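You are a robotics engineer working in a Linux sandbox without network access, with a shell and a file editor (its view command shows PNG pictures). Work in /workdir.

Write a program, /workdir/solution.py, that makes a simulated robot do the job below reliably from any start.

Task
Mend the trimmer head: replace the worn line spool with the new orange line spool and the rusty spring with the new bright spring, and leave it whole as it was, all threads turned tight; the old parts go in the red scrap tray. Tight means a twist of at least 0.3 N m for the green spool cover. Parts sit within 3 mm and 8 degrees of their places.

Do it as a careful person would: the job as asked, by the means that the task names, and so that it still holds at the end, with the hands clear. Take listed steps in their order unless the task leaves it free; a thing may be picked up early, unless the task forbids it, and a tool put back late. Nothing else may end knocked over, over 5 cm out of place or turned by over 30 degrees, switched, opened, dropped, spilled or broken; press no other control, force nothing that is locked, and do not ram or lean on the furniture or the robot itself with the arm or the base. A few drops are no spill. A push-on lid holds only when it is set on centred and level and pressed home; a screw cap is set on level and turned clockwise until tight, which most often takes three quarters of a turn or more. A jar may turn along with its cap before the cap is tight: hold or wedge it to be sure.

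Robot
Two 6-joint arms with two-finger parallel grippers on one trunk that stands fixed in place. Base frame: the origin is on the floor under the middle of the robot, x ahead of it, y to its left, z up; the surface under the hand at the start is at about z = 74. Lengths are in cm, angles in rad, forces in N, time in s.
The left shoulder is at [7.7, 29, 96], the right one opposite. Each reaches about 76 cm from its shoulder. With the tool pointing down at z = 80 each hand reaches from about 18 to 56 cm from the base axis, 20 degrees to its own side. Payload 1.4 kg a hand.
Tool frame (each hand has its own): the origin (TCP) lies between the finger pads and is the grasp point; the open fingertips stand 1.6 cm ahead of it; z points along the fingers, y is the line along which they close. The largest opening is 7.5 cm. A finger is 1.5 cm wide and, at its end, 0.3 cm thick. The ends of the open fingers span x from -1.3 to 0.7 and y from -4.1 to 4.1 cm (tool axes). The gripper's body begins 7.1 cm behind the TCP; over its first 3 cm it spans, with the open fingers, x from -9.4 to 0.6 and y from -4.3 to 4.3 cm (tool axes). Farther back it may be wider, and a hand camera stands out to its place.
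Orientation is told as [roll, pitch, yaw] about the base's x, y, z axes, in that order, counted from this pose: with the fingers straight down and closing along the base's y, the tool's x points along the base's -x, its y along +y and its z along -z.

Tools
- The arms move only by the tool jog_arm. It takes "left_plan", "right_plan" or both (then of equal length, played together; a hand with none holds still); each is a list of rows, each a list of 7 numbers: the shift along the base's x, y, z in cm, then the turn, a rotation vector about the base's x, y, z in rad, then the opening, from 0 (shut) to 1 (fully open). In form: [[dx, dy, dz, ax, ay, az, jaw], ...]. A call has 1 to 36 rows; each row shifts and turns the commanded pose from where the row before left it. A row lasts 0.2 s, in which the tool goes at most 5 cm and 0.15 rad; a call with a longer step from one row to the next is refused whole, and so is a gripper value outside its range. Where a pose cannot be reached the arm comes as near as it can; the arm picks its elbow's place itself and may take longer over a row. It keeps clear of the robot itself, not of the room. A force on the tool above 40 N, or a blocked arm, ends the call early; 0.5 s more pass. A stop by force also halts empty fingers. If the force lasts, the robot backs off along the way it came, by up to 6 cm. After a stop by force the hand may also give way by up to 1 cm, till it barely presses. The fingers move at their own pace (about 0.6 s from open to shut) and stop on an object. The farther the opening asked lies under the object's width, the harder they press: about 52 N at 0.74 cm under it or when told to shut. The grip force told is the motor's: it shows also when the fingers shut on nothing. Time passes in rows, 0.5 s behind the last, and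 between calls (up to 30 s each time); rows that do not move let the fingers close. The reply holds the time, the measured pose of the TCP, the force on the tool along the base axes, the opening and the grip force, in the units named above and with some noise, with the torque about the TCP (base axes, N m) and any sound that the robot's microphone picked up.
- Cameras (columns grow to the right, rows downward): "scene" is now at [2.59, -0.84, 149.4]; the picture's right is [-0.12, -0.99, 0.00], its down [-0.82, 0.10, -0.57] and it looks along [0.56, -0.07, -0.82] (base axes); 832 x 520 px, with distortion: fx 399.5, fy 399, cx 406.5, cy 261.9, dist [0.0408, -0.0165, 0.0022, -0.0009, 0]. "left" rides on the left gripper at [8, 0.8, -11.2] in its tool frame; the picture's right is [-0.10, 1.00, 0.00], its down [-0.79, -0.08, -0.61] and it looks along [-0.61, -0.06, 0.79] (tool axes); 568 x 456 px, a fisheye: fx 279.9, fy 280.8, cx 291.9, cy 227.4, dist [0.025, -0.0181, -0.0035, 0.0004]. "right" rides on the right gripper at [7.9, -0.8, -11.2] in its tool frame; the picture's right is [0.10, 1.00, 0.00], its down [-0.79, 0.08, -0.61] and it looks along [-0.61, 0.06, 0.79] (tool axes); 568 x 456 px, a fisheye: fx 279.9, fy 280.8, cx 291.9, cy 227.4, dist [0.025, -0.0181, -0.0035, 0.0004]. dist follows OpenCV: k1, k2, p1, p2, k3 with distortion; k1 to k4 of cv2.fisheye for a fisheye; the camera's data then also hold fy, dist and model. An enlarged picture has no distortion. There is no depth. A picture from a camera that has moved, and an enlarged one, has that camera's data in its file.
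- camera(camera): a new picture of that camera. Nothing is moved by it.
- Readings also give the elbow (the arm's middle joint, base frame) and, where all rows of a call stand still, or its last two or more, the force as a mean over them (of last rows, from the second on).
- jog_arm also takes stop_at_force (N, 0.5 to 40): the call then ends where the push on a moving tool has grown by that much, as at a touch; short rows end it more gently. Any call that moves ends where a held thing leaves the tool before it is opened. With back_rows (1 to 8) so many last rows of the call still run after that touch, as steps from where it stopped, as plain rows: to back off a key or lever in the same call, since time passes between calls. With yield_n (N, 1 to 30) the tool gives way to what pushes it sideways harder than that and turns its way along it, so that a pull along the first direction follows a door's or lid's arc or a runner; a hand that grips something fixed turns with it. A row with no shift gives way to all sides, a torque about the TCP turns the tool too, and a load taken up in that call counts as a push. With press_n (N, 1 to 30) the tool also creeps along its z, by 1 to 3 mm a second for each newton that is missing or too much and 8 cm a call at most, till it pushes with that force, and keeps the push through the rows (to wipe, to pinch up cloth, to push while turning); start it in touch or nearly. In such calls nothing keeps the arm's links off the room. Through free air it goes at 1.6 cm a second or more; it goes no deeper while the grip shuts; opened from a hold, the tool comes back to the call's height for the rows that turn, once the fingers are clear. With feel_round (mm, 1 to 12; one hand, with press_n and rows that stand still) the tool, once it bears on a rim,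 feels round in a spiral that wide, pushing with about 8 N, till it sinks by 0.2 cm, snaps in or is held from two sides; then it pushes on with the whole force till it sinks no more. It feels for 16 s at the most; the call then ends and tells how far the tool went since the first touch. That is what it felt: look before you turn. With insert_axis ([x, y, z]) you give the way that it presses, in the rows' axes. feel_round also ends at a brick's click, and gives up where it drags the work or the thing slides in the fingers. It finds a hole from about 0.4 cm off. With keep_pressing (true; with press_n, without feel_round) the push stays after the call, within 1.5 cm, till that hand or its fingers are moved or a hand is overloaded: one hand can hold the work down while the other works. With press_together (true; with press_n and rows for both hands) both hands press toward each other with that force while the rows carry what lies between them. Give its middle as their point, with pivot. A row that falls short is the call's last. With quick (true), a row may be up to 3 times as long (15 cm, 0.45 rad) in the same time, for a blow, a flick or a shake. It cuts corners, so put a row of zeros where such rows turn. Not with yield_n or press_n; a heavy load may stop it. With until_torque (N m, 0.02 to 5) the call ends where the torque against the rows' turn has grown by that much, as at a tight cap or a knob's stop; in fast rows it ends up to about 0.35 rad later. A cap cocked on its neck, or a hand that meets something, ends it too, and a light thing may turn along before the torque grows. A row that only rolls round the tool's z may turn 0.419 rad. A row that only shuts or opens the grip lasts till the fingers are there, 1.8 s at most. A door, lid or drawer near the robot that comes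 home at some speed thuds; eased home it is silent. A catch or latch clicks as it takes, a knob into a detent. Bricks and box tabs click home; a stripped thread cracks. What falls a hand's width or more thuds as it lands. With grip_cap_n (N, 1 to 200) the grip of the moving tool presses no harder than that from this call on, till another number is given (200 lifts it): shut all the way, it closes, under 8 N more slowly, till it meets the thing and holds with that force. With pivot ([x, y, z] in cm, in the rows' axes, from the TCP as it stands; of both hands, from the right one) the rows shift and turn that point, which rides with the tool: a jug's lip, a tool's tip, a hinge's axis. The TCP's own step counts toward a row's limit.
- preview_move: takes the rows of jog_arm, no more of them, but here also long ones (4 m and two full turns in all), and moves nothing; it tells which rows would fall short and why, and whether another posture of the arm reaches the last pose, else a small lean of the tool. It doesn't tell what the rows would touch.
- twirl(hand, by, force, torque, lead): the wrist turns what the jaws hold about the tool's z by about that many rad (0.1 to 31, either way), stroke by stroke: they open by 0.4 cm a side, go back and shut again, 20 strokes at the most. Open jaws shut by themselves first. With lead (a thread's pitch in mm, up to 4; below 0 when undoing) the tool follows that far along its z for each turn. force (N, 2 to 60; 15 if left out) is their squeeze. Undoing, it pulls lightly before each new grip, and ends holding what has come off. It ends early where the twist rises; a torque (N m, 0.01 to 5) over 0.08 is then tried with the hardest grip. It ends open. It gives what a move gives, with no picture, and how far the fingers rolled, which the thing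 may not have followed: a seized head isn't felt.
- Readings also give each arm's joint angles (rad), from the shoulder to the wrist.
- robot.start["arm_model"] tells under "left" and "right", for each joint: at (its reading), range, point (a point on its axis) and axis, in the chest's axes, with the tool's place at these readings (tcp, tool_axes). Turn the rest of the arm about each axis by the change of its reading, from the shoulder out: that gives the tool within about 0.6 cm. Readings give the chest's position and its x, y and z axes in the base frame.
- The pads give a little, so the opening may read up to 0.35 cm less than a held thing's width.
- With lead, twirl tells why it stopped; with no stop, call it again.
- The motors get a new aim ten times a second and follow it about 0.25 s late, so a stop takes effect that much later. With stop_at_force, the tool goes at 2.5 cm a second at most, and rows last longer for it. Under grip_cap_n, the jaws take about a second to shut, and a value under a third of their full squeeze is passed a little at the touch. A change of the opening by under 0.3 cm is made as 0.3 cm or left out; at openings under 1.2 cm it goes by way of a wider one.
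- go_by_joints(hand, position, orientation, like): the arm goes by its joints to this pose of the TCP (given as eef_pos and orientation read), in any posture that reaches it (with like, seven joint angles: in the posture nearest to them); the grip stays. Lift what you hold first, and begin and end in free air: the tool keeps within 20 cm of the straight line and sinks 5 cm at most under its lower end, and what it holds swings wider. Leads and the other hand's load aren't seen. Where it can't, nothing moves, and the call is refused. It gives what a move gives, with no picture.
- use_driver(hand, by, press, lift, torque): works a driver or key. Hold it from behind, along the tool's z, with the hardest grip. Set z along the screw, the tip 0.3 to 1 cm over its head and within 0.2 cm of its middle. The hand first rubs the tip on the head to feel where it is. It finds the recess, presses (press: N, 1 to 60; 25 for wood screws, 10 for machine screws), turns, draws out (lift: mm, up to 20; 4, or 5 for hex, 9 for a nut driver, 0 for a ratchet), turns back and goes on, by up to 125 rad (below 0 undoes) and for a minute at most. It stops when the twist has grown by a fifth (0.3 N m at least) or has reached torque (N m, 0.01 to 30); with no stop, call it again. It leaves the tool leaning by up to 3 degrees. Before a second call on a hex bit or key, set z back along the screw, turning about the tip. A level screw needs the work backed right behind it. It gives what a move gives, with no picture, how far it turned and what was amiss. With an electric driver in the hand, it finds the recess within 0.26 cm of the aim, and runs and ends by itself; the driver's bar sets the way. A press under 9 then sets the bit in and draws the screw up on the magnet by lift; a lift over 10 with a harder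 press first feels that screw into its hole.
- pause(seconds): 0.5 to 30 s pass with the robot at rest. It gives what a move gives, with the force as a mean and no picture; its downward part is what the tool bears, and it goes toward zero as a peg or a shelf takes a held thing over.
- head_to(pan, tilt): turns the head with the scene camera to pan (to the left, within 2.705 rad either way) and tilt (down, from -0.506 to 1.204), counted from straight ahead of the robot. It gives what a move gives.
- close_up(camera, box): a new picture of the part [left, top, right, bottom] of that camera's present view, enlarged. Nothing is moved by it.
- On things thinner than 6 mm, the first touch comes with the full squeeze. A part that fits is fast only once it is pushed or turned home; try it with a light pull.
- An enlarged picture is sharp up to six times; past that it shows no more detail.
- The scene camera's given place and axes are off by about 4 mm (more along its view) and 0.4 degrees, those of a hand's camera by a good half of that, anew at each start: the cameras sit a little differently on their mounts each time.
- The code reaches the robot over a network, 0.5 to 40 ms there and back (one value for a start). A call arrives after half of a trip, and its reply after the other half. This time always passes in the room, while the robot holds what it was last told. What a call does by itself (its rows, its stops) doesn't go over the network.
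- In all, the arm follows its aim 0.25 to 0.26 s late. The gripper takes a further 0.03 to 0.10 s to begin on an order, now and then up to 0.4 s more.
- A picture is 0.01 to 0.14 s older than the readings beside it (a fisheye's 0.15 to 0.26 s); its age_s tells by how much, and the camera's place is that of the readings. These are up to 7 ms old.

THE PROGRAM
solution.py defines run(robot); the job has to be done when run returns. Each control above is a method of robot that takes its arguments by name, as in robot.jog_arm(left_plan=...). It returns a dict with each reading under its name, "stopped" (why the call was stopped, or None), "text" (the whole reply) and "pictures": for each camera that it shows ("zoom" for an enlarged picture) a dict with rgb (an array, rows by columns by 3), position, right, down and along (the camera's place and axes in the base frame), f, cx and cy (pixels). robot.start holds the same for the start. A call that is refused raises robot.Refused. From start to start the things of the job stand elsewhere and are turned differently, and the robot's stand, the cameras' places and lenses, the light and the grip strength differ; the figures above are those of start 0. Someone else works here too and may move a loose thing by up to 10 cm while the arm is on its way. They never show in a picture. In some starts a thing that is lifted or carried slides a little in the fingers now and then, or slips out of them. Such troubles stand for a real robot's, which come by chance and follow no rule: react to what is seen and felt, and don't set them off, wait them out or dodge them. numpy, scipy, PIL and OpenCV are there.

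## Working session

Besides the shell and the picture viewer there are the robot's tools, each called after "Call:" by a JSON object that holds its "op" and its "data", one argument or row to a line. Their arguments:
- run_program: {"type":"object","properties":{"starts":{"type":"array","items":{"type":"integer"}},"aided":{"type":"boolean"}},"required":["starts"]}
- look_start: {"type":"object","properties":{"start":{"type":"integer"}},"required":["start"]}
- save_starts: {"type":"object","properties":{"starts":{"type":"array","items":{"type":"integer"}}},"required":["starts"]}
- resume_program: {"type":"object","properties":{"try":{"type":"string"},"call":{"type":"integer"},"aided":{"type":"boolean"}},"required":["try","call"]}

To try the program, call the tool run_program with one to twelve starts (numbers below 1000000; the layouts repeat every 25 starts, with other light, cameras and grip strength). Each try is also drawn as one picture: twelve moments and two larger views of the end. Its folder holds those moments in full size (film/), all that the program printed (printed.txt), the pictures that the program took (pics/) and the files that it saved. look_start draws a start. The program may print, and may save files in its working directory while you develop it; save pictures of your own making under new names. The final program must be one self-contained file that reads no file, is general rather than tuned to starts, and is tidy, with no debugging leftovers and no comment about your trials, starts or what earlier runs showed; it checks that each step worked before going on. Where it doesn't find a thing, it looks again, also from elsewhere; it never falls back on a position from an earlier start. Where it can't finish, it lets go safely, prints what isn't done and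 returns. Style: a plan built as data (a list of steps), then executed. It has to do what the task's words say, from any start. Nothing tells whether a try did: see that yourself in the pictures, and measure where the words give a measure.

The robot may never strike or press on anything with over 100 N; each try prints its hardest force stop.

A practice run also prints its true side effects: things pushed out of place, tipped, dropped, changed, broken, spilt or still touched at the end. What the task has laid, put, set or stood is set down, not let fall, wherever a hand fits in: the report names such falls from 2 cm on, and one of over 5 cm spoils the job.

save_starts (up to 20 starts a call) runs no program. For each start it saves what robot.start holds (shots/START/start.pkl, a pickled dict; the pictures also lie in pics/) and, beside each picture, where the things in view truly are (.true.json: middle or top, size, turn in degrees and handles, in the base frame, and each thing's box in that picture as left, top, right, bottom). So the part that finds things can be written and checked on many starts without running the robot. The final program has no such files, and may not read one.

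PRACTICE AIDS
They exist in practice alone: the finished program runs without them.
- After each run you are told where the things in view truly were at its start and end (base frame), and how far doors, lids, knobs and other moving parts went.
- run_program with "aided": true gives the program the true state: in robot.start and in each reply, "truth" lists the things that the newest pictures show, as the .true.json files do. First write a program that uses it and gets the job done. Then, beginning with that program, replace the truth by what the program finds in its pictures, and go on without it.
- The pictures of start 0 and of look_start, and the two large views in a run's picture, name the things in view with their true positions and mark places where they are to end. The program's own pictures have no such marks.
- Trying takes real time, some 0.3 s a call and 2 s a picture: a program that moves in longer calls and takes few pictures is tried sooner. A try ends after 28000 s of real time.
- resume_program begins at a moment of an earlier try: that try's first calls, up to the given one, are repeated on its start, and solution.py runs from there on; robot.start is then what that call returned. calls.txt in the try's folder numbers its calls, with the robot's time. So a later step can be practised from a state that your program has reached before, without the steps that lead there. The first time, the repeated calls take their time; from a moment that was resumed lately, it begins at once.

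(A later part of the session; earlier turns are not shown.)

```bash
cd /workdir/dev && wc -l s1.py s2.py s3.py s4.py s5.py dbg.py && cat s1.py s2.py
```

```text
   95 s1.py
  397 s2.py
  176 s3.py
  203 s4.py
  394 s5.py
   60 dbg.py
 1325 total
"""Mends the trimmer head: cover off, old spool and spring to the scrap tray, new ones in, cover on tight.

Lengths are in cm, angles in rad. A thing's pose is that of the middle of its foot, with z along its axis.
Things are found by fitting their shapes to pictures. The head's board is the landmark on which each hand
corrects its readings before close work. The plan stands at the end of the file.
"""
from dataclasses import dataclass
from functools import partial
from itertools import product
from typing import Callable

import cv2
import numpy as np
from scipy.ndimage import gaussian_filter1d
from scipy.spatial.transform import Rotation

DEG = np.pi / 180
UP = np.array([0.0, 0.0, 1.0])
FINGERS_DOWN = np.diag([-1.0, 1.0, -1.0])


class Trouble(Exception):
    """What is seen or felt is not what the step needs."""


# ---------------------------------------------------------------- geometry

def unit(v):
    return v / (np.linalg.norm(v, axis=-1, keepdims=True) + 1e-12)


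def rotation(vector):
    return Rotation.from_rotvec(vector).as_matrix()


def rotation_vector(matrix):
    return Rotation.from_matrix(matrix).as_rotvec()


def radial(angle):
    return np.stack([np.cos(angle), np.sin(angle), np.zeros_like(angle)], axis=-1)


def circle(count):
    return radial(np.linspace(0, 2 * np.pi, count, endpoint=False))


def apart(a, b):
    """The distance as seen from above."""
    return np.linalg.norm((a - b)[..., :2], axis=-1)


class Pose:
    def __init__(self, p=(0, 0, 0), R=np.eye(3)):
        self.p, self.R = np.array(p, float), R

    def __matmul__(self, other):
        return Pose(self.p + self.R @ other.p, self.R @ other.R)

    def inverse(self):
        return Pose(-self.p @ self.R, self.R.T)

    def place(self, points):
        return self.p + np.asarray(points) @ self.R.T

    def local(self, points):
        return (points - self.p) @ self.R

    def raised(self, by):
        return Pose(self.p + by * UP, self.R)

    def spun(self, angle):
        return Pose(self.p, self.R @ rotation(angle * UP))

    def unspun(self):
        """The same place and axis, without any turn about the axis."""
        return Pose(self.p, rotation(self.tilt * unit(np.cross(UP, self.R[:, 2] + 1e-6))))

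    def way_to(self, other):
        return other.p - self.p, rotation_vector(other.R @ self.R.T)

    def line_to(self, other, shares):
        shift, turn = self.way_to(other)
        return [Pose(self.p + k * shift, rotation(k * turn) @ self.R) for k in shares]

    @property
    def tilt(self):
        return np.arccos(np.clip(self.R[2, 2], -1, 1))


def tool_axes(yaw, lean):
    """The fingers point down, leaning toward the direction yaw."""
    return rotation(yaw * UP) @ rotation([0, -lean, 0]) @ FINGERS_DOWN


# ---------------------------------------------------------------- cameras and colours

class View:
    """A picture with its camera's model; frame carries the camera's given pose into the frame worked in."""

    def __init__(self, picture, frame):
        axes = np.column_stack([picture['right'], picture['down'], picture['along']])
        self.pose = frame @ Pose(picture['position'], rotation(rotation_vector(axes)))
        self.rgb = np.asarray(picture['rgb'], np.float32)
        self.size = np.array(self.rgb.shape[1::-1])
        self.focal = np.array([picture['f'], picture.get('fy', picture['f'])])
        self.middle = np.array([picture['cx'], picture['cy']])
        self.fisheye = picture.get('model') == 'fisheye'
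        self.dist = picture.get('dist', np.zeros(5))

    def project(self, points):
        x, y, z = np.moveaxis(self.pose.local(points), -1, 0)
        k = self.dist
        if self.fisheye:
            r = np.hypot(x, y) + 1e-9
            t = np.minimum(np.arctan2(r, z), 1.5)
            s = t * (1 + k[0] * t**2 + k[1] * t**4 + k[2] * t**6 + k[3] * t**8) / r
            u, v = x * s, y * s
        else:
            a, b = x / np.maximum(z, 0.1), y / np.maximum(z, 0.1)
            r = np.minimum(a * a + b * b, 2.5)
            s = 1 + k[0] * r + k[1] * r**2 + k[4] * r**3
            u = a * s + 2 * k[2] * a * b + k[3] * (r + 2 * a * a)
            v = b * s + 2 * k[3] * a * b + k[2] * (r + 2 * b * b)
        return np.stack([u, v], axis=-1) * self.focal + self.middle

    def sample(self, points, image=None):
        """What the picture shows at a grid of points; zero outside of it."""
        pixels = self.project(points).astype(np.float32)
        return cv2.remap(self.rgb if image is None else image, pixels, None, cv2.INTER_LINEAR)

    def at_level(self, point, z):
        """The point at height z on the same line of sight."""
        ray = point - self.pose.p
        return self.pose.p + ray * (z - self.pose.p[2]) / ray[2]

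    def scale(self, point):
        """Pixels to the centimetre at the point."""
        return self.focal[0] / np.linalg.norm(point - self.pose.p)


class Camera:
    """The scene camera, or the one that rides on the given arm."""

    def __init__(self, robot, name, arm=None):
        self.robot, self.name, self.arm = robot, name, arm
        self.lens = None

    def carrier(self):
        """The pose of what carries the camera, at rest: as read and as corrected."""
        if self.arm is None:
            return Pose(), Pose()
        self.arm.rest()
        return self.arm.read, self.arm.pose

    def picture(self):
        read, pose = self.carrier()
        picture = self.robot.camera(camera=self.name)['pictures'][self.name]
        self.lens = View(picture, read.inverse())
        return View(picture, pose @ read.inverse())

    def close_up(self, point, radius):
        if self.lens is None:
            self.picture()
        read, pose = self.carrier()
        point = pose.local(point)
        half = self.lens.focal[0] * np.arctan2(radius, np.linalg.norm(point - self.lens.pose.p))
        box = np.clip(self.lens.project(point) + [[-half], [half]], 0, self.lens.size).astype(int)
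        if np.min(box[1] - box[0]) < half:
            raise Trouble(f'the place is out of view of the {self.name} camera')
        picture = self.robot.close_up(camera=self.name, box=box.ravel().tolist())['pictures']['zoom']
        return View(picture, pose @ read.inverse())


def ramp(x, none, full):
    return np.clip((x - none) / (full - none), 0, 1)


def tint(rgb):
    """The log ratios red to green and green to blue, which shade leaves alone."""
    red, green, blue = np.moveaxis(np.log(rgb + 6.0), -1, 0)
    return red - green, green - blue


def is_mat(rgb):
    rg, gb = tint(rgb)
    return ramp(rg, -0.08, -0.2) * ramp(gb, 0.35, 0.2)


def is_wood(rgb):
    rg, gb = tint(rgb)
    return ramp(rg, 0.0, 0.08) * ramp(rg, 0.55, 0.4) * ramp(gb, 0.05, 0.12) * ramp(gb, 0.9, 0.7)


def is_green(rgb):
    rg, gb = tint(rgb)
    return ramp(rg, 0.02, -0.08) * ramp(gb, 0.35, 0.6)


def is_orange(rgb):
    rg, gb = tint(rgb)
    return ramp(rg + gb, 0.75, 1.0) * ramp(rg, 0.02, 0.12) * ramp(gb - 0.35 * rg, 0.0, 0.15)


def is_red(rgb):
    rg, gb = tint(rgb)
    return ramp(rg, 0.4, 0.6) * ramp(gb - 0.35 * rg, 0.1, -0.02)


def is_grey(rgb):
    rg, gb = tint(rgb)
    return ramp(rg, -0.16, -0.08) * ramp(rg + gb, 0.45, 0.3) * ramp(rgb.mean(axis=-1), 25, 45)


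def is_rust(rgb):
    rg, gb = tint(rgb)
    return ramp(rg, 0.2, 0.35) * ramp(gb, 0.2, 0.35)


def is_steel(rgb):
    return 1 - is_rust(rgb)


# ---------------------------------------------------------------- shapes and how they are fitted

def edge_offsets(view, pixels, normals, reach, border):
    """How far along each normal an edge lies whose two colours suit border, and how clear it is."""
    gap = 4
    steps = np.arange(-reach - gap, reach + gap + 1)
    grid = pixels[:, None] + normals[:, None] * steps[:, None]
    beside = (normals[:, ::-1] * [1, -1])[:, None]
    strips = np.mean([cv2.remap(view.rgb, (grid + k * beside).astype(np.float32), None, cv2.INTER_LINEAR)
                      for k in range(-2, 3)], axis=0)
    slope = np.linalg.norm(gaussian_filter1d(strips, 1.0, axis=1, order=1), axis=2)[:, gap:-gap]
    strips = gaussian_filter1d(strips, 1.0, axis=1)
    seen = np.all((grid > 2) & (grid < view.size - 3), axis=2)
    fits = border(strips[:, :-2 * gap], strips[:, 2 * gap:]) * seen[:, :-2 * gap] * seen[:, 2 * gap:]
    peak = np.zeros(slope.shape, bool)
    peak[:, 1:-1] = (slope[:, 1:-1] >= slope[:, :-2]) & (slope[:, 1:-1] > slope[:, 2:])
    rows = np.arange(len(pixels))
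    best = np.clip((peak * fits * np.sqrt(slope)).argmax(axis=1), 1, 2 * reach - 1)
    before, at, after = (slope[rows, best + k] for k in (-1, 0, 1))
    fraction = np.clip(0.5 * (before - after) / np.minimum(before - 2 * at + after, -1e-6), -0.5, 0.5)
    return best - reach + fraction, peak[rows, best] * ramp(fits[rows, best], 0.2, 0.6) * ramp(at, 1.5, 5)


class Solid:
    """A shape that is fitted by its outline. The match is the share of the outline that is seen."""

    LEAST_MATCH, GOOD_MATCH = 0.25, 0.65
    RAY = 0.08 * np.sinh(np.linspace(-5.5, 5.5, 121))

    def outline(self, eye):
        """The points where the sight from eye grazes the shape, and the outward directions there."""
        points, tangents = self.edges(eye)
        sight = unit(points - eye)
        across = unit(np.cross(sight, tangents))
        rays = points[:, None] + sight[:, None] * self.RAY[:, None]
        one, other = (self.holds(rays + k * across[:, None]).any(axis=1) for k in (0.015, -0.015))
        return points[one != other], np.where(one[:, None], -across, across)[one != other]

    def fit(self, view, colour, guess, slack, tilt):
        """The pose, within about slack and tilt of the guess, that best explains the picture; and its match."""
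        pose = guess
        prior = 1 / np.square([slack, slack, slack, tilt, tilt, self.SPIN_SLACK])
        widest = np.clip(2 * slack * view.scale(guess.p), 20, 90)
        for reach in np.geomspace(widest, 4, 8).round().astype(int):
            points, outward = self.outline(pose.local(view.pose.p))
            pixels = view.project(pose.place(points))
            normals = unit(view.project(pose.place(points + 0.01 * outward)) - pixels)
            offset, clear = edge_offsets(view, pixels, normals, reach, partial(self.border, colour))
            edge = pixels + normals * offset[:, None]
            for scatter in (reach, reach / 3, reach / 6):
                placed = pose.place(points)
                pixels = view.project(placed)
                miss = np.sum((edge - pixels) * normals, axis=1)
                by_shift = 100 * np.column_stack([np.sum((view.project(placed + 0.01 * e) - pixels) * normals, axis=1)
                                                  for e in np.eye(3)])
                slopes = np.hstack([by_shift, np.cross(placed - pose.p, by_shift)])
                weighted = slopes.T * clear / ((1 + (miss / scatter) ** 2) * min(3 * scatter, 20)) ** 2
                step = np.linalg.solve(weighted @ slopes + np.diag(prior),
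                                       weighted @ miss - prior * np.concatenate(guess.way_to(pose)))
                pose = Pose(pose.p + step[:3], rotation(step[3:]) @ pose.R)
            if np.linalg.norm(pose.p - guess.p) > 5 * slack:
                return guess, 0.0
        return pose, np.mean((clear > 0.3) & (np.abs(miss - slopes @ step) < 2))


class Lathe(Solid):
    """A solid of revolution; the profile lists radius and height from the foot up."""

    SPIN_SLACK = 0.001
    FALLEN = [rotation(tilt * DEG * axis) for tilt, count in ((25, 6), (55, 8), (90, 12), (125, 8), (180, 1))
              for axis in circle(count)]

    def __init__(self, *profile):
        self.r, self.z = np.array(profile, float).T
        self.z += 1e-6 * np.arange(len(profile))
        self.radius, self.height = self.r.max(), self.z[-1]
        self.footprint = np.full(2, 2 * self.radius)

    def skin(self):
        return np.vstack([r * circle(12) + z * UP for r, z in zip([0.5 * self.r[0], *self.r], [0, *self.z])])

    @staticmethod
    def border(colour, inner, outer):
        darker = ramp((outer.sum(axis=-1) + 20) / (inner.sum(axis=-1) + 20), 0.6, 0.45)
        return colour(inner) * np.maximum(1 - colour(outer), darker * is_grey(inner))

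    def holds(self, points, margin=0.0):
        x, y, z = np.moveaxis(points, -1, 0)
        within = np.hypot(x, y) < np.interp(z - margin, self.z, self.r) + margin
        return within & (z > self.z[0] - margin) & (z < self.height + margin)

    def edges(self, eye):
        points, tangents = [], []
        for r, z in zip(self.r, self.z):
            ring = circle(int(120 * r / self.radius))
            points.append(r * ring + z * UP)
            tangents.append(np.cross(UP, ring))
        for r0, z0, r1, z1 in zip(self.r, self.z, self.r[1:], self.z[1:]):
            cosine = (r0 + (r1 - r0) * (eye[2] - z0) / (z1 - z0)) / (np.hypot(*eye[:2]) + 1e-9)
            count = max(1, int(19 * np.hypot(r1 - r0, z1 - z0) / self.radius))
            for side in (-1, 1) if abs(cosine) < 1 else ():
                out = radial(np.arctan2(eye[1], eye[0]) + side * np.arccos(cosine))
                along = (r1 - r0) * out + (z1 - z0) * UP
                points.append(r0 * out + z0 * UP + along * (np.arange(count)[:, None] + 0.5) / count)
                tangents.append(np.tile(along, (count, 1)))
        return np.vstack(points), np.vstack(tangents)


class Block(Solid):
    """A box that stands on the mat, longest along its y."""

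    SPIN_SLACK = 0.08
    FALLEN = []

    def __init__(self, depth, length, height, floor=0.0):
        self.low, self.high = np.array([-depth / 2, -length / 2, floor]), np.array([depth / 2, length / 2, height])
        self.radius, self.height = np.hypot(depth, length) / 2, height
        self.footprint = np.array([depth, length])

    @staticmethod
    def border(colour, inner, outer):
        return colour(inner) * is_mat(outer)

    def holds(self, points, margin=0.0):
        return np.all((points > self.low - margin) & (points < self.high + margin), axis=-1)

    def edges(self, eye):
        points, tangents = [], []
        for k, one, other in product(range(3), (self.low, self.high), (self.low, self.high)):
            along = np.arange(self.low[k] + 0.3, self.high[k] - 0.29, 0.25)
            points.append(np.roll(np.column_stack([along, 0 * along + other[k - 2], 0 * along + one[k - 1]]), k, 1))
            tangents.append(np.tile(np.eye(3)[k], (len(along), 1)))
        return np.vstack(points), np.vstack(tangents)


def edge_field(rgb):
    """Each pixel's edge direction as a doubled angle, with a length that saturates with the contrast."""
    soft = cv2.GaussianBlur(np.sqrt(rgb), (0, 0), 0.8)
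    gx, gy = cv2.Sobel(soft, -1, 1, 0) / 8, cv2.Sobel(soft, -1, 0, 1) / 8
    xx, yy, xy = (gx * gx).sum(axis=2), (gy * gy).sum(axis=2), (gx * gy).sum(axis=2)
    size = np.sqrt(xx + yy) + 1e-6
    return np.dstack([xx - yy, 2 * xy]) / (size * (size + 0.4))[..., None]


class Coil(Lathe):
    """A right-handed spring with closed ends. The match is how well the picture's edges run along its wire."""

    LEAST_MATCH, GOOD_MATCH = 0.2, 0.33
    FALLEN = [rotation(np.pi / 2 * axis) for axis in circle(12)[:6]]
    STAGES = (  # blur, poses kept, variations of each, rounds, stride along the wire
        (0.08, 200, 6, 4, 4), (0.035, 160, 9, 8, 4), (0.022, 40, 18, 10, 2), (0.014, 8, 36, 10, 1), (0.008, 2, 60, 14, 1))

    def __init__(self, radius, height, wire, pitch, turns):
        super().__init__((radius, 0), (radius, height))
        turn = np.linspace(-turns / 2, turns / 2, 30 * turns)
        end = height / 2 - 1.25 * wire
        self.line = (radius - wire) * radial(2 * np.pi * turn) + np.clip(pitch * turn, -end, end)[:, None] * UP
        self.tangent = unit(np.gradient(self.line, axis=0))
        self.wire, self.pitch = wire, pitch

    def apparent_size(self, view, centres, turns):
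        rays = centres - view.pose.p
        end_on = np.abs(np.sum(unit(rays) * turns[..., 2], axis=-1))
        area = np.pi * self.radius**2 * end_on + 2 * self.radius * self.height * np.sqrt(1 - end_on**2)
        return np.sqrt(area) / np.linalg.norm(rays, axis=-1)

    def matches(self, view, field, centres, turns, stride):
        to_camera = (view.pose.R.T @ turns).transpose(0, 2, 1)
        points = self.line[::stride] @ to_camera + view.pose.local(centres)[:, None]
        tangents = self.tangent[::stride] @ to_camera
        flat = points[..., :2] / points[..., 2:]
        normals = unit((tangents[..., :2] - flat * tangents[..., 2:])[..., ::-1] * [1, -1])
        nx, ny = np.moveaxis(normals, -1, 0)
        sides = [(flat + k * normals / points[..., 2:]) * view.focal + view.middle for k in (-self.wire, self.wire)]
        found = sum(cv2.remap(field, pixels.astype(np.float32), None, cv2.INTER_LINEAR) for pixels in sides)
        return np.mean(found[..., 0] * (nx * nx - ny * ny) / 2 + found[..., 1] * nx * ny, axis=1)

    def fit(self, view, colour, guess, slack, tilt):
        """A search from coarse to fine that keeps the best of many trial poses. It needs an enlarged picture."""
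        noise = np.random.default_rng(0).normal
        centre = guess.place(self.height / 2 * UP)
        sight, field = unit(centre - view.pose.p), edge_field(view.rgb)

        def varied(centres, turns, count, across, along, tip, spin, screw):
            centres, turns = np.repeat(centres, count, 0), np.repeat(turns, count, 0)
            n = len(centres)
            shift = noise(size=(n, 3)) * across
            shift += (noise(size=n) * along - shift @ sight)[:, None] * sight
            screwed = noise(size=(n, 1)) * screw * (np.arange(n)[:, None] % 3 == 0)
            spun = noise(size=(n, 1)) * spin + 2 * np.pi * screwed
            return (centres + shift + screwed * self.pitch * turns[:, :, 2],
                    turns @ rotation(noise(size=(n, 3)) * [tip, tip, 0]) @ rotation(spun * UP))

        def rated(centres, turns, soft, stride):
            sunk = (centres - centre) @ sight / slack
            tipped = np.linalg.norm(turns[:, :, 2] - guess.R[:, 2], axis=1) / tilt
            size = self.apparent_size(view, centres, turns) / self.apparent_size(view, centre, guess.R)
            return size * self.matches(view, soft, centres, turns, stride) - 0.004 * sunk**2 - 0.01 * tipped**2

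        centres, turns = varied(centre[None], guess.R[None], 5000, slack, slack / 2, tilt / 2, 10, 0)
        for blur, keep, count, rounds, stride in self.STAGES:
            soft = cv2.GaussianBlur(field, (0, 0), max(0.5, blur * view.scale(centre)))
            score = rated(centres, turns, soft, stride)
            best = np.argsort(-score)[:keep]
            centres, turns, score = centres[best], turns[best], score[best]
            for size in (blur + 0.005) * np.geomspace(1, 0.4, rounds):
                new_centres, new_turns = varied(centres, turns, count, 0.6 * size, 5 * size, 0.4 * size, 5 * size, 0.8)
                new_score = rated(new_centres, new_turns, soft, stride)
                top = new_score.reshape(keep, count).argmax(axis=1) + np.arange(keep) * count
                better = new_score[top] > score
                top = top[better]
                centres[better], turns[better], score[better] = new_centres[top], new_turns[top], new_score[top]
        middle = Pose(centres[score.argmax()], turns[score.argmax()])
        coloured = np.mean(colour(view.sample(middle.place(self.line)[None]))) > 0.5
        return middle @ Pose(-self.height / 2 * UP), score.max() * coloured


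# ---------------------------------------------------------------- the things of the job

@dataclass(frozen=True, eq=False)
class Thing:
    name: str
    shape: Solid
    colour: Callable

    def middle(self, pose):
        return pose.place(self.shape.height / 2 * UP)

    def fit(self, view, guess, slack=0.8, tilt=0.07):
        """Its pose near the guess, or None where the picture does not show it there."""
        pose, match = self.shape.fit(view, self.colour, guess, slack, tilt)
        return pose if match >= self.shape.LEAST_MATCH else None


@dataclass(frozen=True, eq=False)
class Part(Thing):
    grip_height: float      # of the point over the foot that the fingers pinch
    grip_width: float
    opening: float          # of the fingers round it
    squeeze: float          # N
    entry: float            # height of the foot over the table where the part meets the head
    seat: float             # and where it rests in it

    def hold(self, lean):
        """The tool's pose in the part's frame when it grips the part with this lean."""
        return Pose(self.grip_height * UP, tool_axes(0, lean)) @ Pose(-PINCH * UP)


SPOOL = Lathe((3.5, 0), (3.5, 0.29), (3.4, 0.29), (3.4, 2.05), (3.5, 2.05), (3.5, 2.34),
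              (1.69, 2.34), (1.69, 5.31), (1.365, 5.78))
SPRING = Coil(radius=0.947, height=2.8, wire=0.08, pitch=0.472, turns=7)
CAP = Lathe((4.4, 0), (4.4, 1.38), (4.32, 1.6), (2.5, 1.6), (2.5, 3.2))
HOUSING, CUP = Lathe((4.1, 1.8), (4.1, 5.85)), Lathe((3.7, 3.2), (3.7, 20))
TRAY_HOLLOW = Block(14.4, 19.4, 20, floor=0.4)

BOARD = Thing('board of the head', Block(11, 16, 1.8), is_wood)
TRAY = Thing('scrap tray', Block(15, 20, 3), is_red)
COVER = Part('spool cover', CAP, is_green, 2.75, 5.0, 7.5, 40, 7.9, 5.2)
OLD_SPOOL = Part('worn spool', SPOOL, is_grey, 4.45, 3.3, 6.0, 30, 6.0, 3.2)
NEW_SPOOL = Part('orange spool', SPOOL, is_orange, 4.45, 3.3, 6.0, 30, 6.0, 3.2)
OLD_SPRING = Part('rusty spring', SPRING, is_rust, 1.75, 1.8, 3.6, 16, 5.1, 3.2)
NEW_SPRING = Part('bright spring', SPRING, is_steel, 1.75, 1.8, 3.6, 16, 5.1, 3.2)
PARTS = (COVER, OLD_SPOOL, NEW_SPOOL, OLD_SPRING, NEW_SPRING)

TABLE_HEIGHT = 74.0         # roughly; it is measured on the board
COVER_HOME = 4.6            # height of the cover's foot over the table when it is screwed down
PINCH = 0.6                 # how far ahead of the TCP the fingers pinch
```

```bash
cd /workdir/dev && cat s3.py s4.py
```

```text
# ---------------------------------------------------------------- the arms

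class Chain:
    """The kinematics of an arm's six moving joints."""

    MOVING = [0, 1, 3, 4, 5, 6]
    LEAST_ELBOW_BEND = 0.4

    def __init__(self, model, chest):
        self.at = np.array(model['at'])[self.MOVING]
        self.low, self.high = (np.array(model['range'])[self.MOVING] + [0.03, -0.03]).T
        self.low[2] = self.LEAST_ELBOW_BEND
        self.points = np.array(model['point'])[self.MOVING] + chest
        self.axes = unit(np.array(model['axis'])[self.MOVING])
        self.tool = Pose(np.add(model['tcp'], chest), rotation(rotation_vector(np.transpose(model['tool_axes']))))

    def bearing(self, point):
        x, y, _ = point - self.points[0]
        return np.arctan2(y, x)

    def forward(self, joints):
        """The tool's pose, and how it changes with each joint."""
        link, axes, points = Pose(), [], []
        for axis, point, angle in zip(self.axes, self.points, joints - self.at):
            axes.append(link.R @ axis)
            points.append(link.place(point))
            turn = cv2.Rodrigues(axis * angle)[0]
            link = link @ Pose(point - turn @ point, turn)
        tool = link @ self.tool
        return tool, np.hstack([np.cross(axes, tool.p - points), axes]).T

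    def inverse(self, pose, joints=None):
        """The joint angles that come nearest to the pose, and whether they reach it."""
        if joints is None:
            joints = np.array([self.bearing(pose.p) * self.axes[0, 2], 0.9, 1.8, 0.6, np.pi / 2, 0])
        weight = np.array([1, 1, 1, 20, 20, 20])
        for _ in range(30):
            tool, slopes = self.forward(joints)
            miss = np.concatenate(tool.way_to(pose)) * weight
            if np.linalg.norm(miss) < 0.01:
                return joints, True
            slopes = slopes * weight[:, None]
            urge = slopes.T @ miss
            slopes = slopes * ~((joints <= self.low) & (urge < 0) | (joints >= self.high) & (urge > 0))
            step = np.linalg.solve(slopes.T @ slopes + np.eye(6), slopes.T @ miss)
            if np.abs(step).max() < 1e-4:
                break
            joints = np.clip(joints + step * min(1, 0.4 / np.abs(step).max()), self.low, self.high)
        return joints, np.linalg.norm(miss) < 0.05


class Arm:
    """An arm with soft joints. Each joint is aimed ahead of where it is to be by the lag that its friction causes."""

    FRICTION_LAG = np.array([7, 28, 14, 12, 8, 8]) * 1e-3
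    WIDEST = 7.5

    def __init__(self, robot, name):
        self.robot, self.name = robot, name
        self.chain = Chain(robot.start['arm_model'][name], robot.start['chest position'])
        self.camera = Camera(robot, name, self)
        self.note(robot.start)
        self.aim, self.lag, self.jaw = self.joints, self.FRICTION_LAG, 1.0
        self.error = Pose(-0.4 * UP)        # the shift and turn from the tool's pose as read to where it is seen
        self.load, self.hold = None, None   # the part carried, and the tool's pose in that part's frame
        self.base = self.chain.points[0] * [1, 1, 0]
        aside = np.sign(self.base[1]) * 50 * DEG
        self.parking = Pose(self.base + 22 * radial(aside) + (TABLE_HEIGHT + 26) * UP, tool_axes(aside, 0))

    def note(self, reply):
        axes = Rotation.from_euler('xyz', reply[self.name + '_orientation']).as_matrix() @ FINGERS_DOWN
        self.read = Pose(reply[self.name + '_eef_pos'], axes)
        self.joints = self.chain.inverse(self.read, np.array(reply[self.name + '_joint angles'])[Chain.MOVING])[0]
        self.width, self.torque = reply[self.name + '_width'], np.array(reply[self.name + '_torque'])

    @property
    def pose(self):
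        return Pose(self.read.p + self.error.p, self.error.R @ self.read.R)

    def correct(self, pose):
        """Takes it that the tool truly is at this pose."""
        self.error = Pose(pose.p - self.read.p, pose.R @ self.read.R.T)

    def solve(self, pose, near=None):
        return self.chain.inverse(Pose(pose.p - self.error.p, self.error.R.T @ pose.R), near)

    def can_reach(self, pose):
        joints, reached = self.solve(pose)
        spare = np.array([0.05, 0.05, 0.2, 0.05, 0.05, 0.05])
        return reached and np.all((joints > self.chain.low + spare) & (joints < self.chain.high - spare))

    def rest(self):
        self.note(self.robot.pause(seconds=0.5))

    def play(self, aims, still_rows=1, **options):
        rows, last = [], self.chain.forward(self.aim)[0]
        for aim in aims:
            pose = self.chain.forward(aim)[0]
            shift, turn = last.way_to(pose)
            count = int(max(np.linalg.norm(shift) / 4.9, np.linalg.norm(turn) / 0.145)) + 1
            rows += [(np.r_[shift, turn] / count).tolist() + [self.jaw]] * count
            last, self.aim = pose, aim
        rows += [[0, 0, 0, 0, 0, 0, self.jaw]] * still_rows
        for k in range(0, len(rows), 36):
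            reply = self.robot.jog_arm(**{self.name + '_plan': rows[k:k + 36]}, **options)
            self.note(reply)
            if reply['stopped']:
                self.aim = self.joints
                raise Trouble(f"the {self.name} arm was stopped: {reply['stopped']}")

    def follow(self, poses):
        """Moves through the poses; gives the way that each joint last ran, or 0 where it hardly did."""
        joints, lead = self.joints, np.clip(self.aim - self.joints, -self.lag, self.lag)
        aims, run = [], np.zeros(6)
        for pose in poses:
            step = self.solve(pose, joints)[0] - joints
            joints, lead = joints + step, np.clip(lead + 8 * step, -self.lag, self.lag)
            run = np.where(run * step >= 0, run + step, step)
            aims.append(joints + lead)
        self.play(aims, still_rows=2)
        return np.sign(run) * (np.abs(run) > 0.008)

    def slide(self, pose, pace):
        """A straight move, eased at both ends, that may end in touch. The pace is in cm a row."""
        shift, turn = self.pose.way_to(pose)
        count = int(1.3 * max(np.linalg.norm(shift) / pace, np.linalg.norm(turn) / 0.11)) + 2
        phase = np.linspace(0, 2 * np.pi, count + 1)[1:]
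        return self.follow(self.pose.line_to(pose, (phase - 0.6 * np.sin(phase)) / (2 * np.pi)))

    def go(self, pose, pace=3.0):
        """A straight move through free air. What it misses by corrects the reckoning of the aim and the lag."""
        heading = self.slide(pose, pace)
        surplus = np.abs(heading) * (self.aim - self.joints) - heading * self.lag
        self.aim = self.aim - 0.5 * np.clip(surplus, -0.03, 0.03)
        self.lag = np.clip(self.lag + 0.15 * heading * surplus, 0.5 * self.FRICTION_LAG, 1.8 * self.FRICTION_LAG)

    def settle(self, pose, within):
        """Nudges the joints until the tool is that near to the pose."""
        weight = np.array([1, 1, 0.7, 8, 8, 5])
        for _ in range(8):
            shift, turn = self.pose.way_to(pose)
            if np.linalg.norm(shift * [1, 1, 0.5]) < within and np.linalg.norm(turn) < 0.02:
                break
            slopes = self.chain.forward(self.joints)[1] * weight[:, None]
            step = np.linalg.solve(slopes.T @ slopes + 20 * np.eye(6), slopes.T @ (np.r_[shift, turn] * weight))
            lead = self.aim - self.joints
            lead = np.clip(lead + 200 * self.FRICTION_LAG * step, np.minimum(lead, -self.lag), np.maximum(lead, self.lag))
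            self.play([np.clip(self.joints + 0.8 * step, self.chain.low, self.chain.high) + lead])

    def grips(self, part):
        return self.jaw == 0 and abs(self.width - part.grip_width) < 0.45

    def grip(self, part):
        self.jaw = 0.0
        self.play([], still_rows=3, grip_cap_n=part.squeeze)
        if not self.grips(part):
            self.rest()
        if not self.grips(part):
            raise Trouble(f'the fingers shut to {self.width} cm, not on the {part.name}')

    def open(self, width):
        if self.jaw == 0:
            self.play([self.joints])    # stop pushing first, or the arm springs forward
        self.jaw, self.load = width / self.WIDEST, None
        self.play([], still_rows=2)


def hand_points(opening):
    """Points that mark the room taken by the fingers, the gripper's body and its camera, in the tool's frame."""
    fingers = [(x * min(1, (2.4 - z) / 3), side * (opening / 2 + 0.3 + 0.15 * (1.6 - z)), z)
               for x, side, z in product((-1.3, 0.7), (-1, 1), np.linspace(1.6, -7.1, 9))]
    body = product(np.linspace(-9.4, 0.6, 5), np.linspace(-4.5, 4.5, 5), (-7.1, -10))
    camera = product((6, 8, 10), (-2.8, 0, 2.8), (-9, -11.2, -13.5))
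    return np.array([*fingers, *body, *camera])


# ---------------------------------------------------------------- what is on the table

CELL = 0.25
PLAN_XY = np.stack(np.meshgrid(np.arange(10, 105, CELL), np.arange(-90, 90, CELL), indexing='ij'), axis=-1)


def disc(width):
    size = 2 * round(width / CELL / 2) + 1
    return cv2.getStructuringElement(cv2.MORPH_ELLIPSE, (size, size))


def wider_than(mask, width):
    return cv2.morphologyEx(mask.astype(np.uint8), cv2.MORPH_OPEN, disc(width))


def patches(mask):
    return cv2.findContours(mask.astype(np.uint8), cv2.RETR_EXTERNAL, cv2.CHAIN_APPROX_SIMPLE)[0]


def filled(outlines):
    return cv2.drawContours(np.zeros(PLAN_XY.shape[:2], np.uint8), outlines, -1, 1, cv2.FILLED) > 0


def inset(mask):
    """How far each cell lies inside the mask."""
    return CELL * cv2.distanceTransform(mask.astype(np.uint8), cv2.DIST_L2, 5)


class Bench:
    """Finds the things on the table and keeps track of where they stand."""

    def __init__(self, robot):
        self.robot = robot
        self.camera = Camera(robot, 'scene')
        self.known = {}
        self.table = TABLE_HEIGHT
        self.gaze = None
        self.bare = self.worktop = np.ones(PLAN_XY.shape[:2], bool)
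        self.clutter = np.zeros(PLAN_XY.shape[:2])  # the height of what has nothing to do with the job

    @property
    def cells(self):
        return np.dstack([PLAN_XY, np.full(PLAN_XY.shape[:2], self.table)])

    def overview(self, pan=0.0):
        if pan != self.gaze:
            self.robot.head_to(pan=pan, tilt=0.95)
            self.robot.pause(seconds=0.5)
            self.gaze = pan
        view = self.camera.picture()
        mat = is_mat(cv2.GaussianBlur(view.sample(self.cells), (0, 0), 1)) > 0.5
        self.bare = cv2.morphologyEx(mat.astype(np.uint8), cv2.MORPH_CLOSE, disc(1.5)) > 0
        return view

    def map_worktop(self):
        mats = [patch for patch in patches(self.bare) if cv2.contourArea(patch) * CELL**2 > 300]
        if not mats:
            raise Trouble('the table is not to be seen')
        self.worktop = inset(filled([cv2.convexHull(np.vstack(mats))])) > 1

    def map_clutter(self, view):
        """Marks the large things on the mat that are not of the job, such as the leaflet, as steep and tall."""
        plan = view.sample(self.cells)
        other = self.worktop & ~self.bare & (is_green(plan) + is_orange(plan) + is_red(plan) < 0.5)
        other &= ~BOARD.shape.holds(self.known[BOARD].local(self.cells), 2.5)
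        other = wider_than(filled(patches(wider_than(other, 1))), 3)
        large = filled([patch for patch in patches(other) if cv2.contourArea(patch) * CELL**2 > 100])
        self.worktop, self.clutter = self.worktop & ~large, np.minimum(4 * inset(large), 30)

    def candidates(self, view, thing):
        """Poses on the table, likeliest first, on whose line of sight the thing may be."""
        if thing.shape is SPRING:
            return self.busy_spots(view)
        mask = (thing.colour(cv2.GaussianBlur(view.sample(self.cells), (0, 0), 1)) > 0.5) & self.worktop
        found = []
        for patch in patches(wider_than(mask, 1)):
            corners = PLAN_XY[0, 0] + CELL * cv2.boxPoints(cv2.minAreaRect(patch))[:, ::-1]
            short, long = sorted(np.diff(corners[:3], axis=0), key=np.linalg.norm)
            sizes = np.linalg.norm([short, long], axis=1)
            misfit = np.abs(np.log((sizes + CELL) / thing.shape.footprint)).sum()
            yaw = (np.arctan2(short[1], short[0]) + np.pi / 2) % np.pi - np.pi / 2
            if misfit < 1.5:
                found.append((misfit, Pose([*corners.mean(axis=0), self.table], rotation(yaw * UP))))
        return [pose for _, pose in sorted(found, key=lambda pair: pair[0])[:3]]

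    def busy_spots(self, view):
        """Where edges crowd on a patch the size of a spring."""
        edges = np.linalg.norm(edge_field(view.rgb), axis=2)
        edges = view.sample(self.cells, cv2.GaussianBlur(edges, (0, 0), 0.7))
        edges = cv2.morphologyEx(cv2.morphologyEx(edges, cv2.MORPH_CLOSE, disc(0.5)), cv2.MORPH_OPEN, disc(1.5))
        busy = cv2.GaussianBlur(edges, (0, 0), 0.6 / CELL) - cv2.GaussianBlur(edges, (0, 0), 2 / CELL)
        busy *= self.worktop * (0.5 + cv2.GaussianBlur(is_mat(view.sample(self.cells)), (0, 0), 2 / CELL) ** 3)
        peaks = (busy == cv2.dilate(busy, disc(5))) & (busy > 0.015)
        return [Pose(p) for p in self.cells[peaks][np.argsort(-busy[peaks])[:8]]]

    def support(self, thing, point):
        """The height of what the thing would rest on there."""
        if thing in PARTS and BOARD in self.known:
            from_head = apart(point, self.known[BOARD].p)
            if from_head < (CUP.radius if thing.shape is SPRING else 1.5):
                return self.table + thing.seat
            for under, height in ((BOARD, BOARD.shape.height), (TRAY, TRAY_HOLLOW.low[2])):
                if under in self.known and under.shape.holds(self.known[under].local(point) * [1, 1, 0] + UP):
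                    return self.table + height
        return self.table

    def inspect(self, camera, thing, guess):
        """Whether a close-up shows the thing near the guess, as guessed or fallen over."""
        view = camera.close_up(thing.middle(guess), thing.shape.radius + 3)
        pose, match = thing.shape.fit(view, thing.colour, guess, 0.6, 0.03)
        if match < thing.shape.GOOD_MATCH:
            for attitude in thing.shape.FALLEN:
                fallen = Pose(thing.middle(guess), attitude) @ Pose(-thing.shape.height / 2 * UP)
                other, other_match = thing.shape.fit(view, thing.colour, fallen, 0.8, 0.3)
                if other_match > 1.1 * match:
                    pose, match = other, other_match / 1.1
        if match >= thing.shape.LEAST_MATCH:
            self.record(view, thing, pose)
        return match >= thing.shape.LEAST_MATCH

    def search(self, camera, view, thing):
        """Whether the thing is found in the view."""
        half = thing.shape.height / 2
        for spot in self.candidates(view, thing):
            level = self.support(thing, view.at_level(spot.p, self.table + CUP.z[0] + half))
            level = self.support(thing, view.at_level(spot.p, level + half))
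            if self.inspect(camera, thing, Pose(view.at_level(spot.p, level + half) - half * UP, spot.R)):
                return True
        return False

    def confirm(self, thing):
        """Whether the thing is where it was last seen or put."""
        if self.gaze != 0:
            self.overview()
        return thing in self.known and self.inspect(self.camera, thing, self.known[thing])

    def record(self, view, thing, pose):
        """Notes a sighting. Distance is seen poorly, so a thing that stands is put on its support."""
        level = self.support(thing, pose.p)
        if thing is BOARD:
            self.table = level = pose.p[2]
        if pose.tilt < 5 * DEG and abs(pose.p[2] - level) < 1.2:
            half = thing.shape.height / 2
            yaw = rotation_vector(pose.R) * UP * (thing not in PARTS)
            pose = Pose(view.at_level(thing.middle(pose), level + half) - half * UP, rotation(yaw))
        self.known[thing] = pose

    def seat_of(self, part):
        return Pose(self.known[BOARD].p).raised(part.seat)

    def place_of(self, part):
        """'head' or 'mat' where the part stands properly there, 'tray' where it is in the tray, else None."""
        pose = self.known[part]
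        if TRAY_HOLLOW.holds(self.known[TRAY].local(part.middle(pose)) + 4 * UP, -0.7 * part.shape.radius):
            return 'tray'
        if pose.tilt < 5 * DEG:
            if np.linalg.norm(pose.p - self.seat_of(part).p) < (0.8 if part is COVER else 0.3):
                return 'head'
            if abs(pose.p[2] - self.table) < 0.5:
                return 'mat'
        return None

    def blocked(self, points, margin, but=None):
        """Whether any of the points comes within the margin of the table or of something on it."""
        cell = np.clip((points[:, :2] - PLAN_XY[0, 0]) / CELL, 0, np.subtract(self.clutter.shape, 1)).astype(int)
        hit = points[:, 2] < self.table + self.clutter[tuple(cell.T)] + margin
        for thing, pose in self.known.items():
            if thing is not but:
                local = pose.local(points)
                inside = thing.shape.holds(local, margin)
                if thing is TRAY:
                    inside &= ~TRAY_HOLLOW.holds(local, -margin)
                if thing is BOARD:
                    inside |= HOUSING.holds(local, margin) & ~CUP.holds(local, -margin)
                hit |= inside
        return hit.any()

    def room(self, points, part):
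        """The gap that the part would leave to the nearest other part, at each of the points."""
        gaps = [apart(points, other.middle(self.known[other])) - other.shape.radius
                for other in PARTS if other is not part and other in self.known]
        return np.min(gaps, axis=0) - part.shape.radius

    def spots(self, part, place):
        """Where the part can stand in that place, best first."""
        if place == 'head':
            return [self.seat_of(part)]
        if place == 'tray':
            local = np.array(list(product(range(-5, 6), range(-8, 9), [TRAY_HOLLOW.low[2]])))
            points = self.known[TRAY].place(local)
            to_wall = np.min(TRAY_HOLLOW.high[:2] - np.abs(local[:, :2]), axis=1) - part.shape.radius
            room = np.minimum(to_wall, self.room(points, part))
            cost = apart(points, self.known[BOARD].p) - 20 * np.minimum(room, 6 - part.shape.radius)
            usable = room > 0.8
        else:
            points, head = self.cells[::12, ::12].reshape(-1, 3), self.known[BOARD].p
            room = np.minimum(inset(self.bare)[::12, ::12].ravel() - part.shape.radius, self.room(points, part))
            handy = head - 14 * unit(head * [1, 1, 0])
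            cost = apart(points, handy) + 0.3 * apart(points, self.known[part].p) - 2 * np.minimum(room, 6)
            usable = room > 3
        return [Pose(p) for p in points[usable][np.argsort(cost[usable])[:25]]]
```

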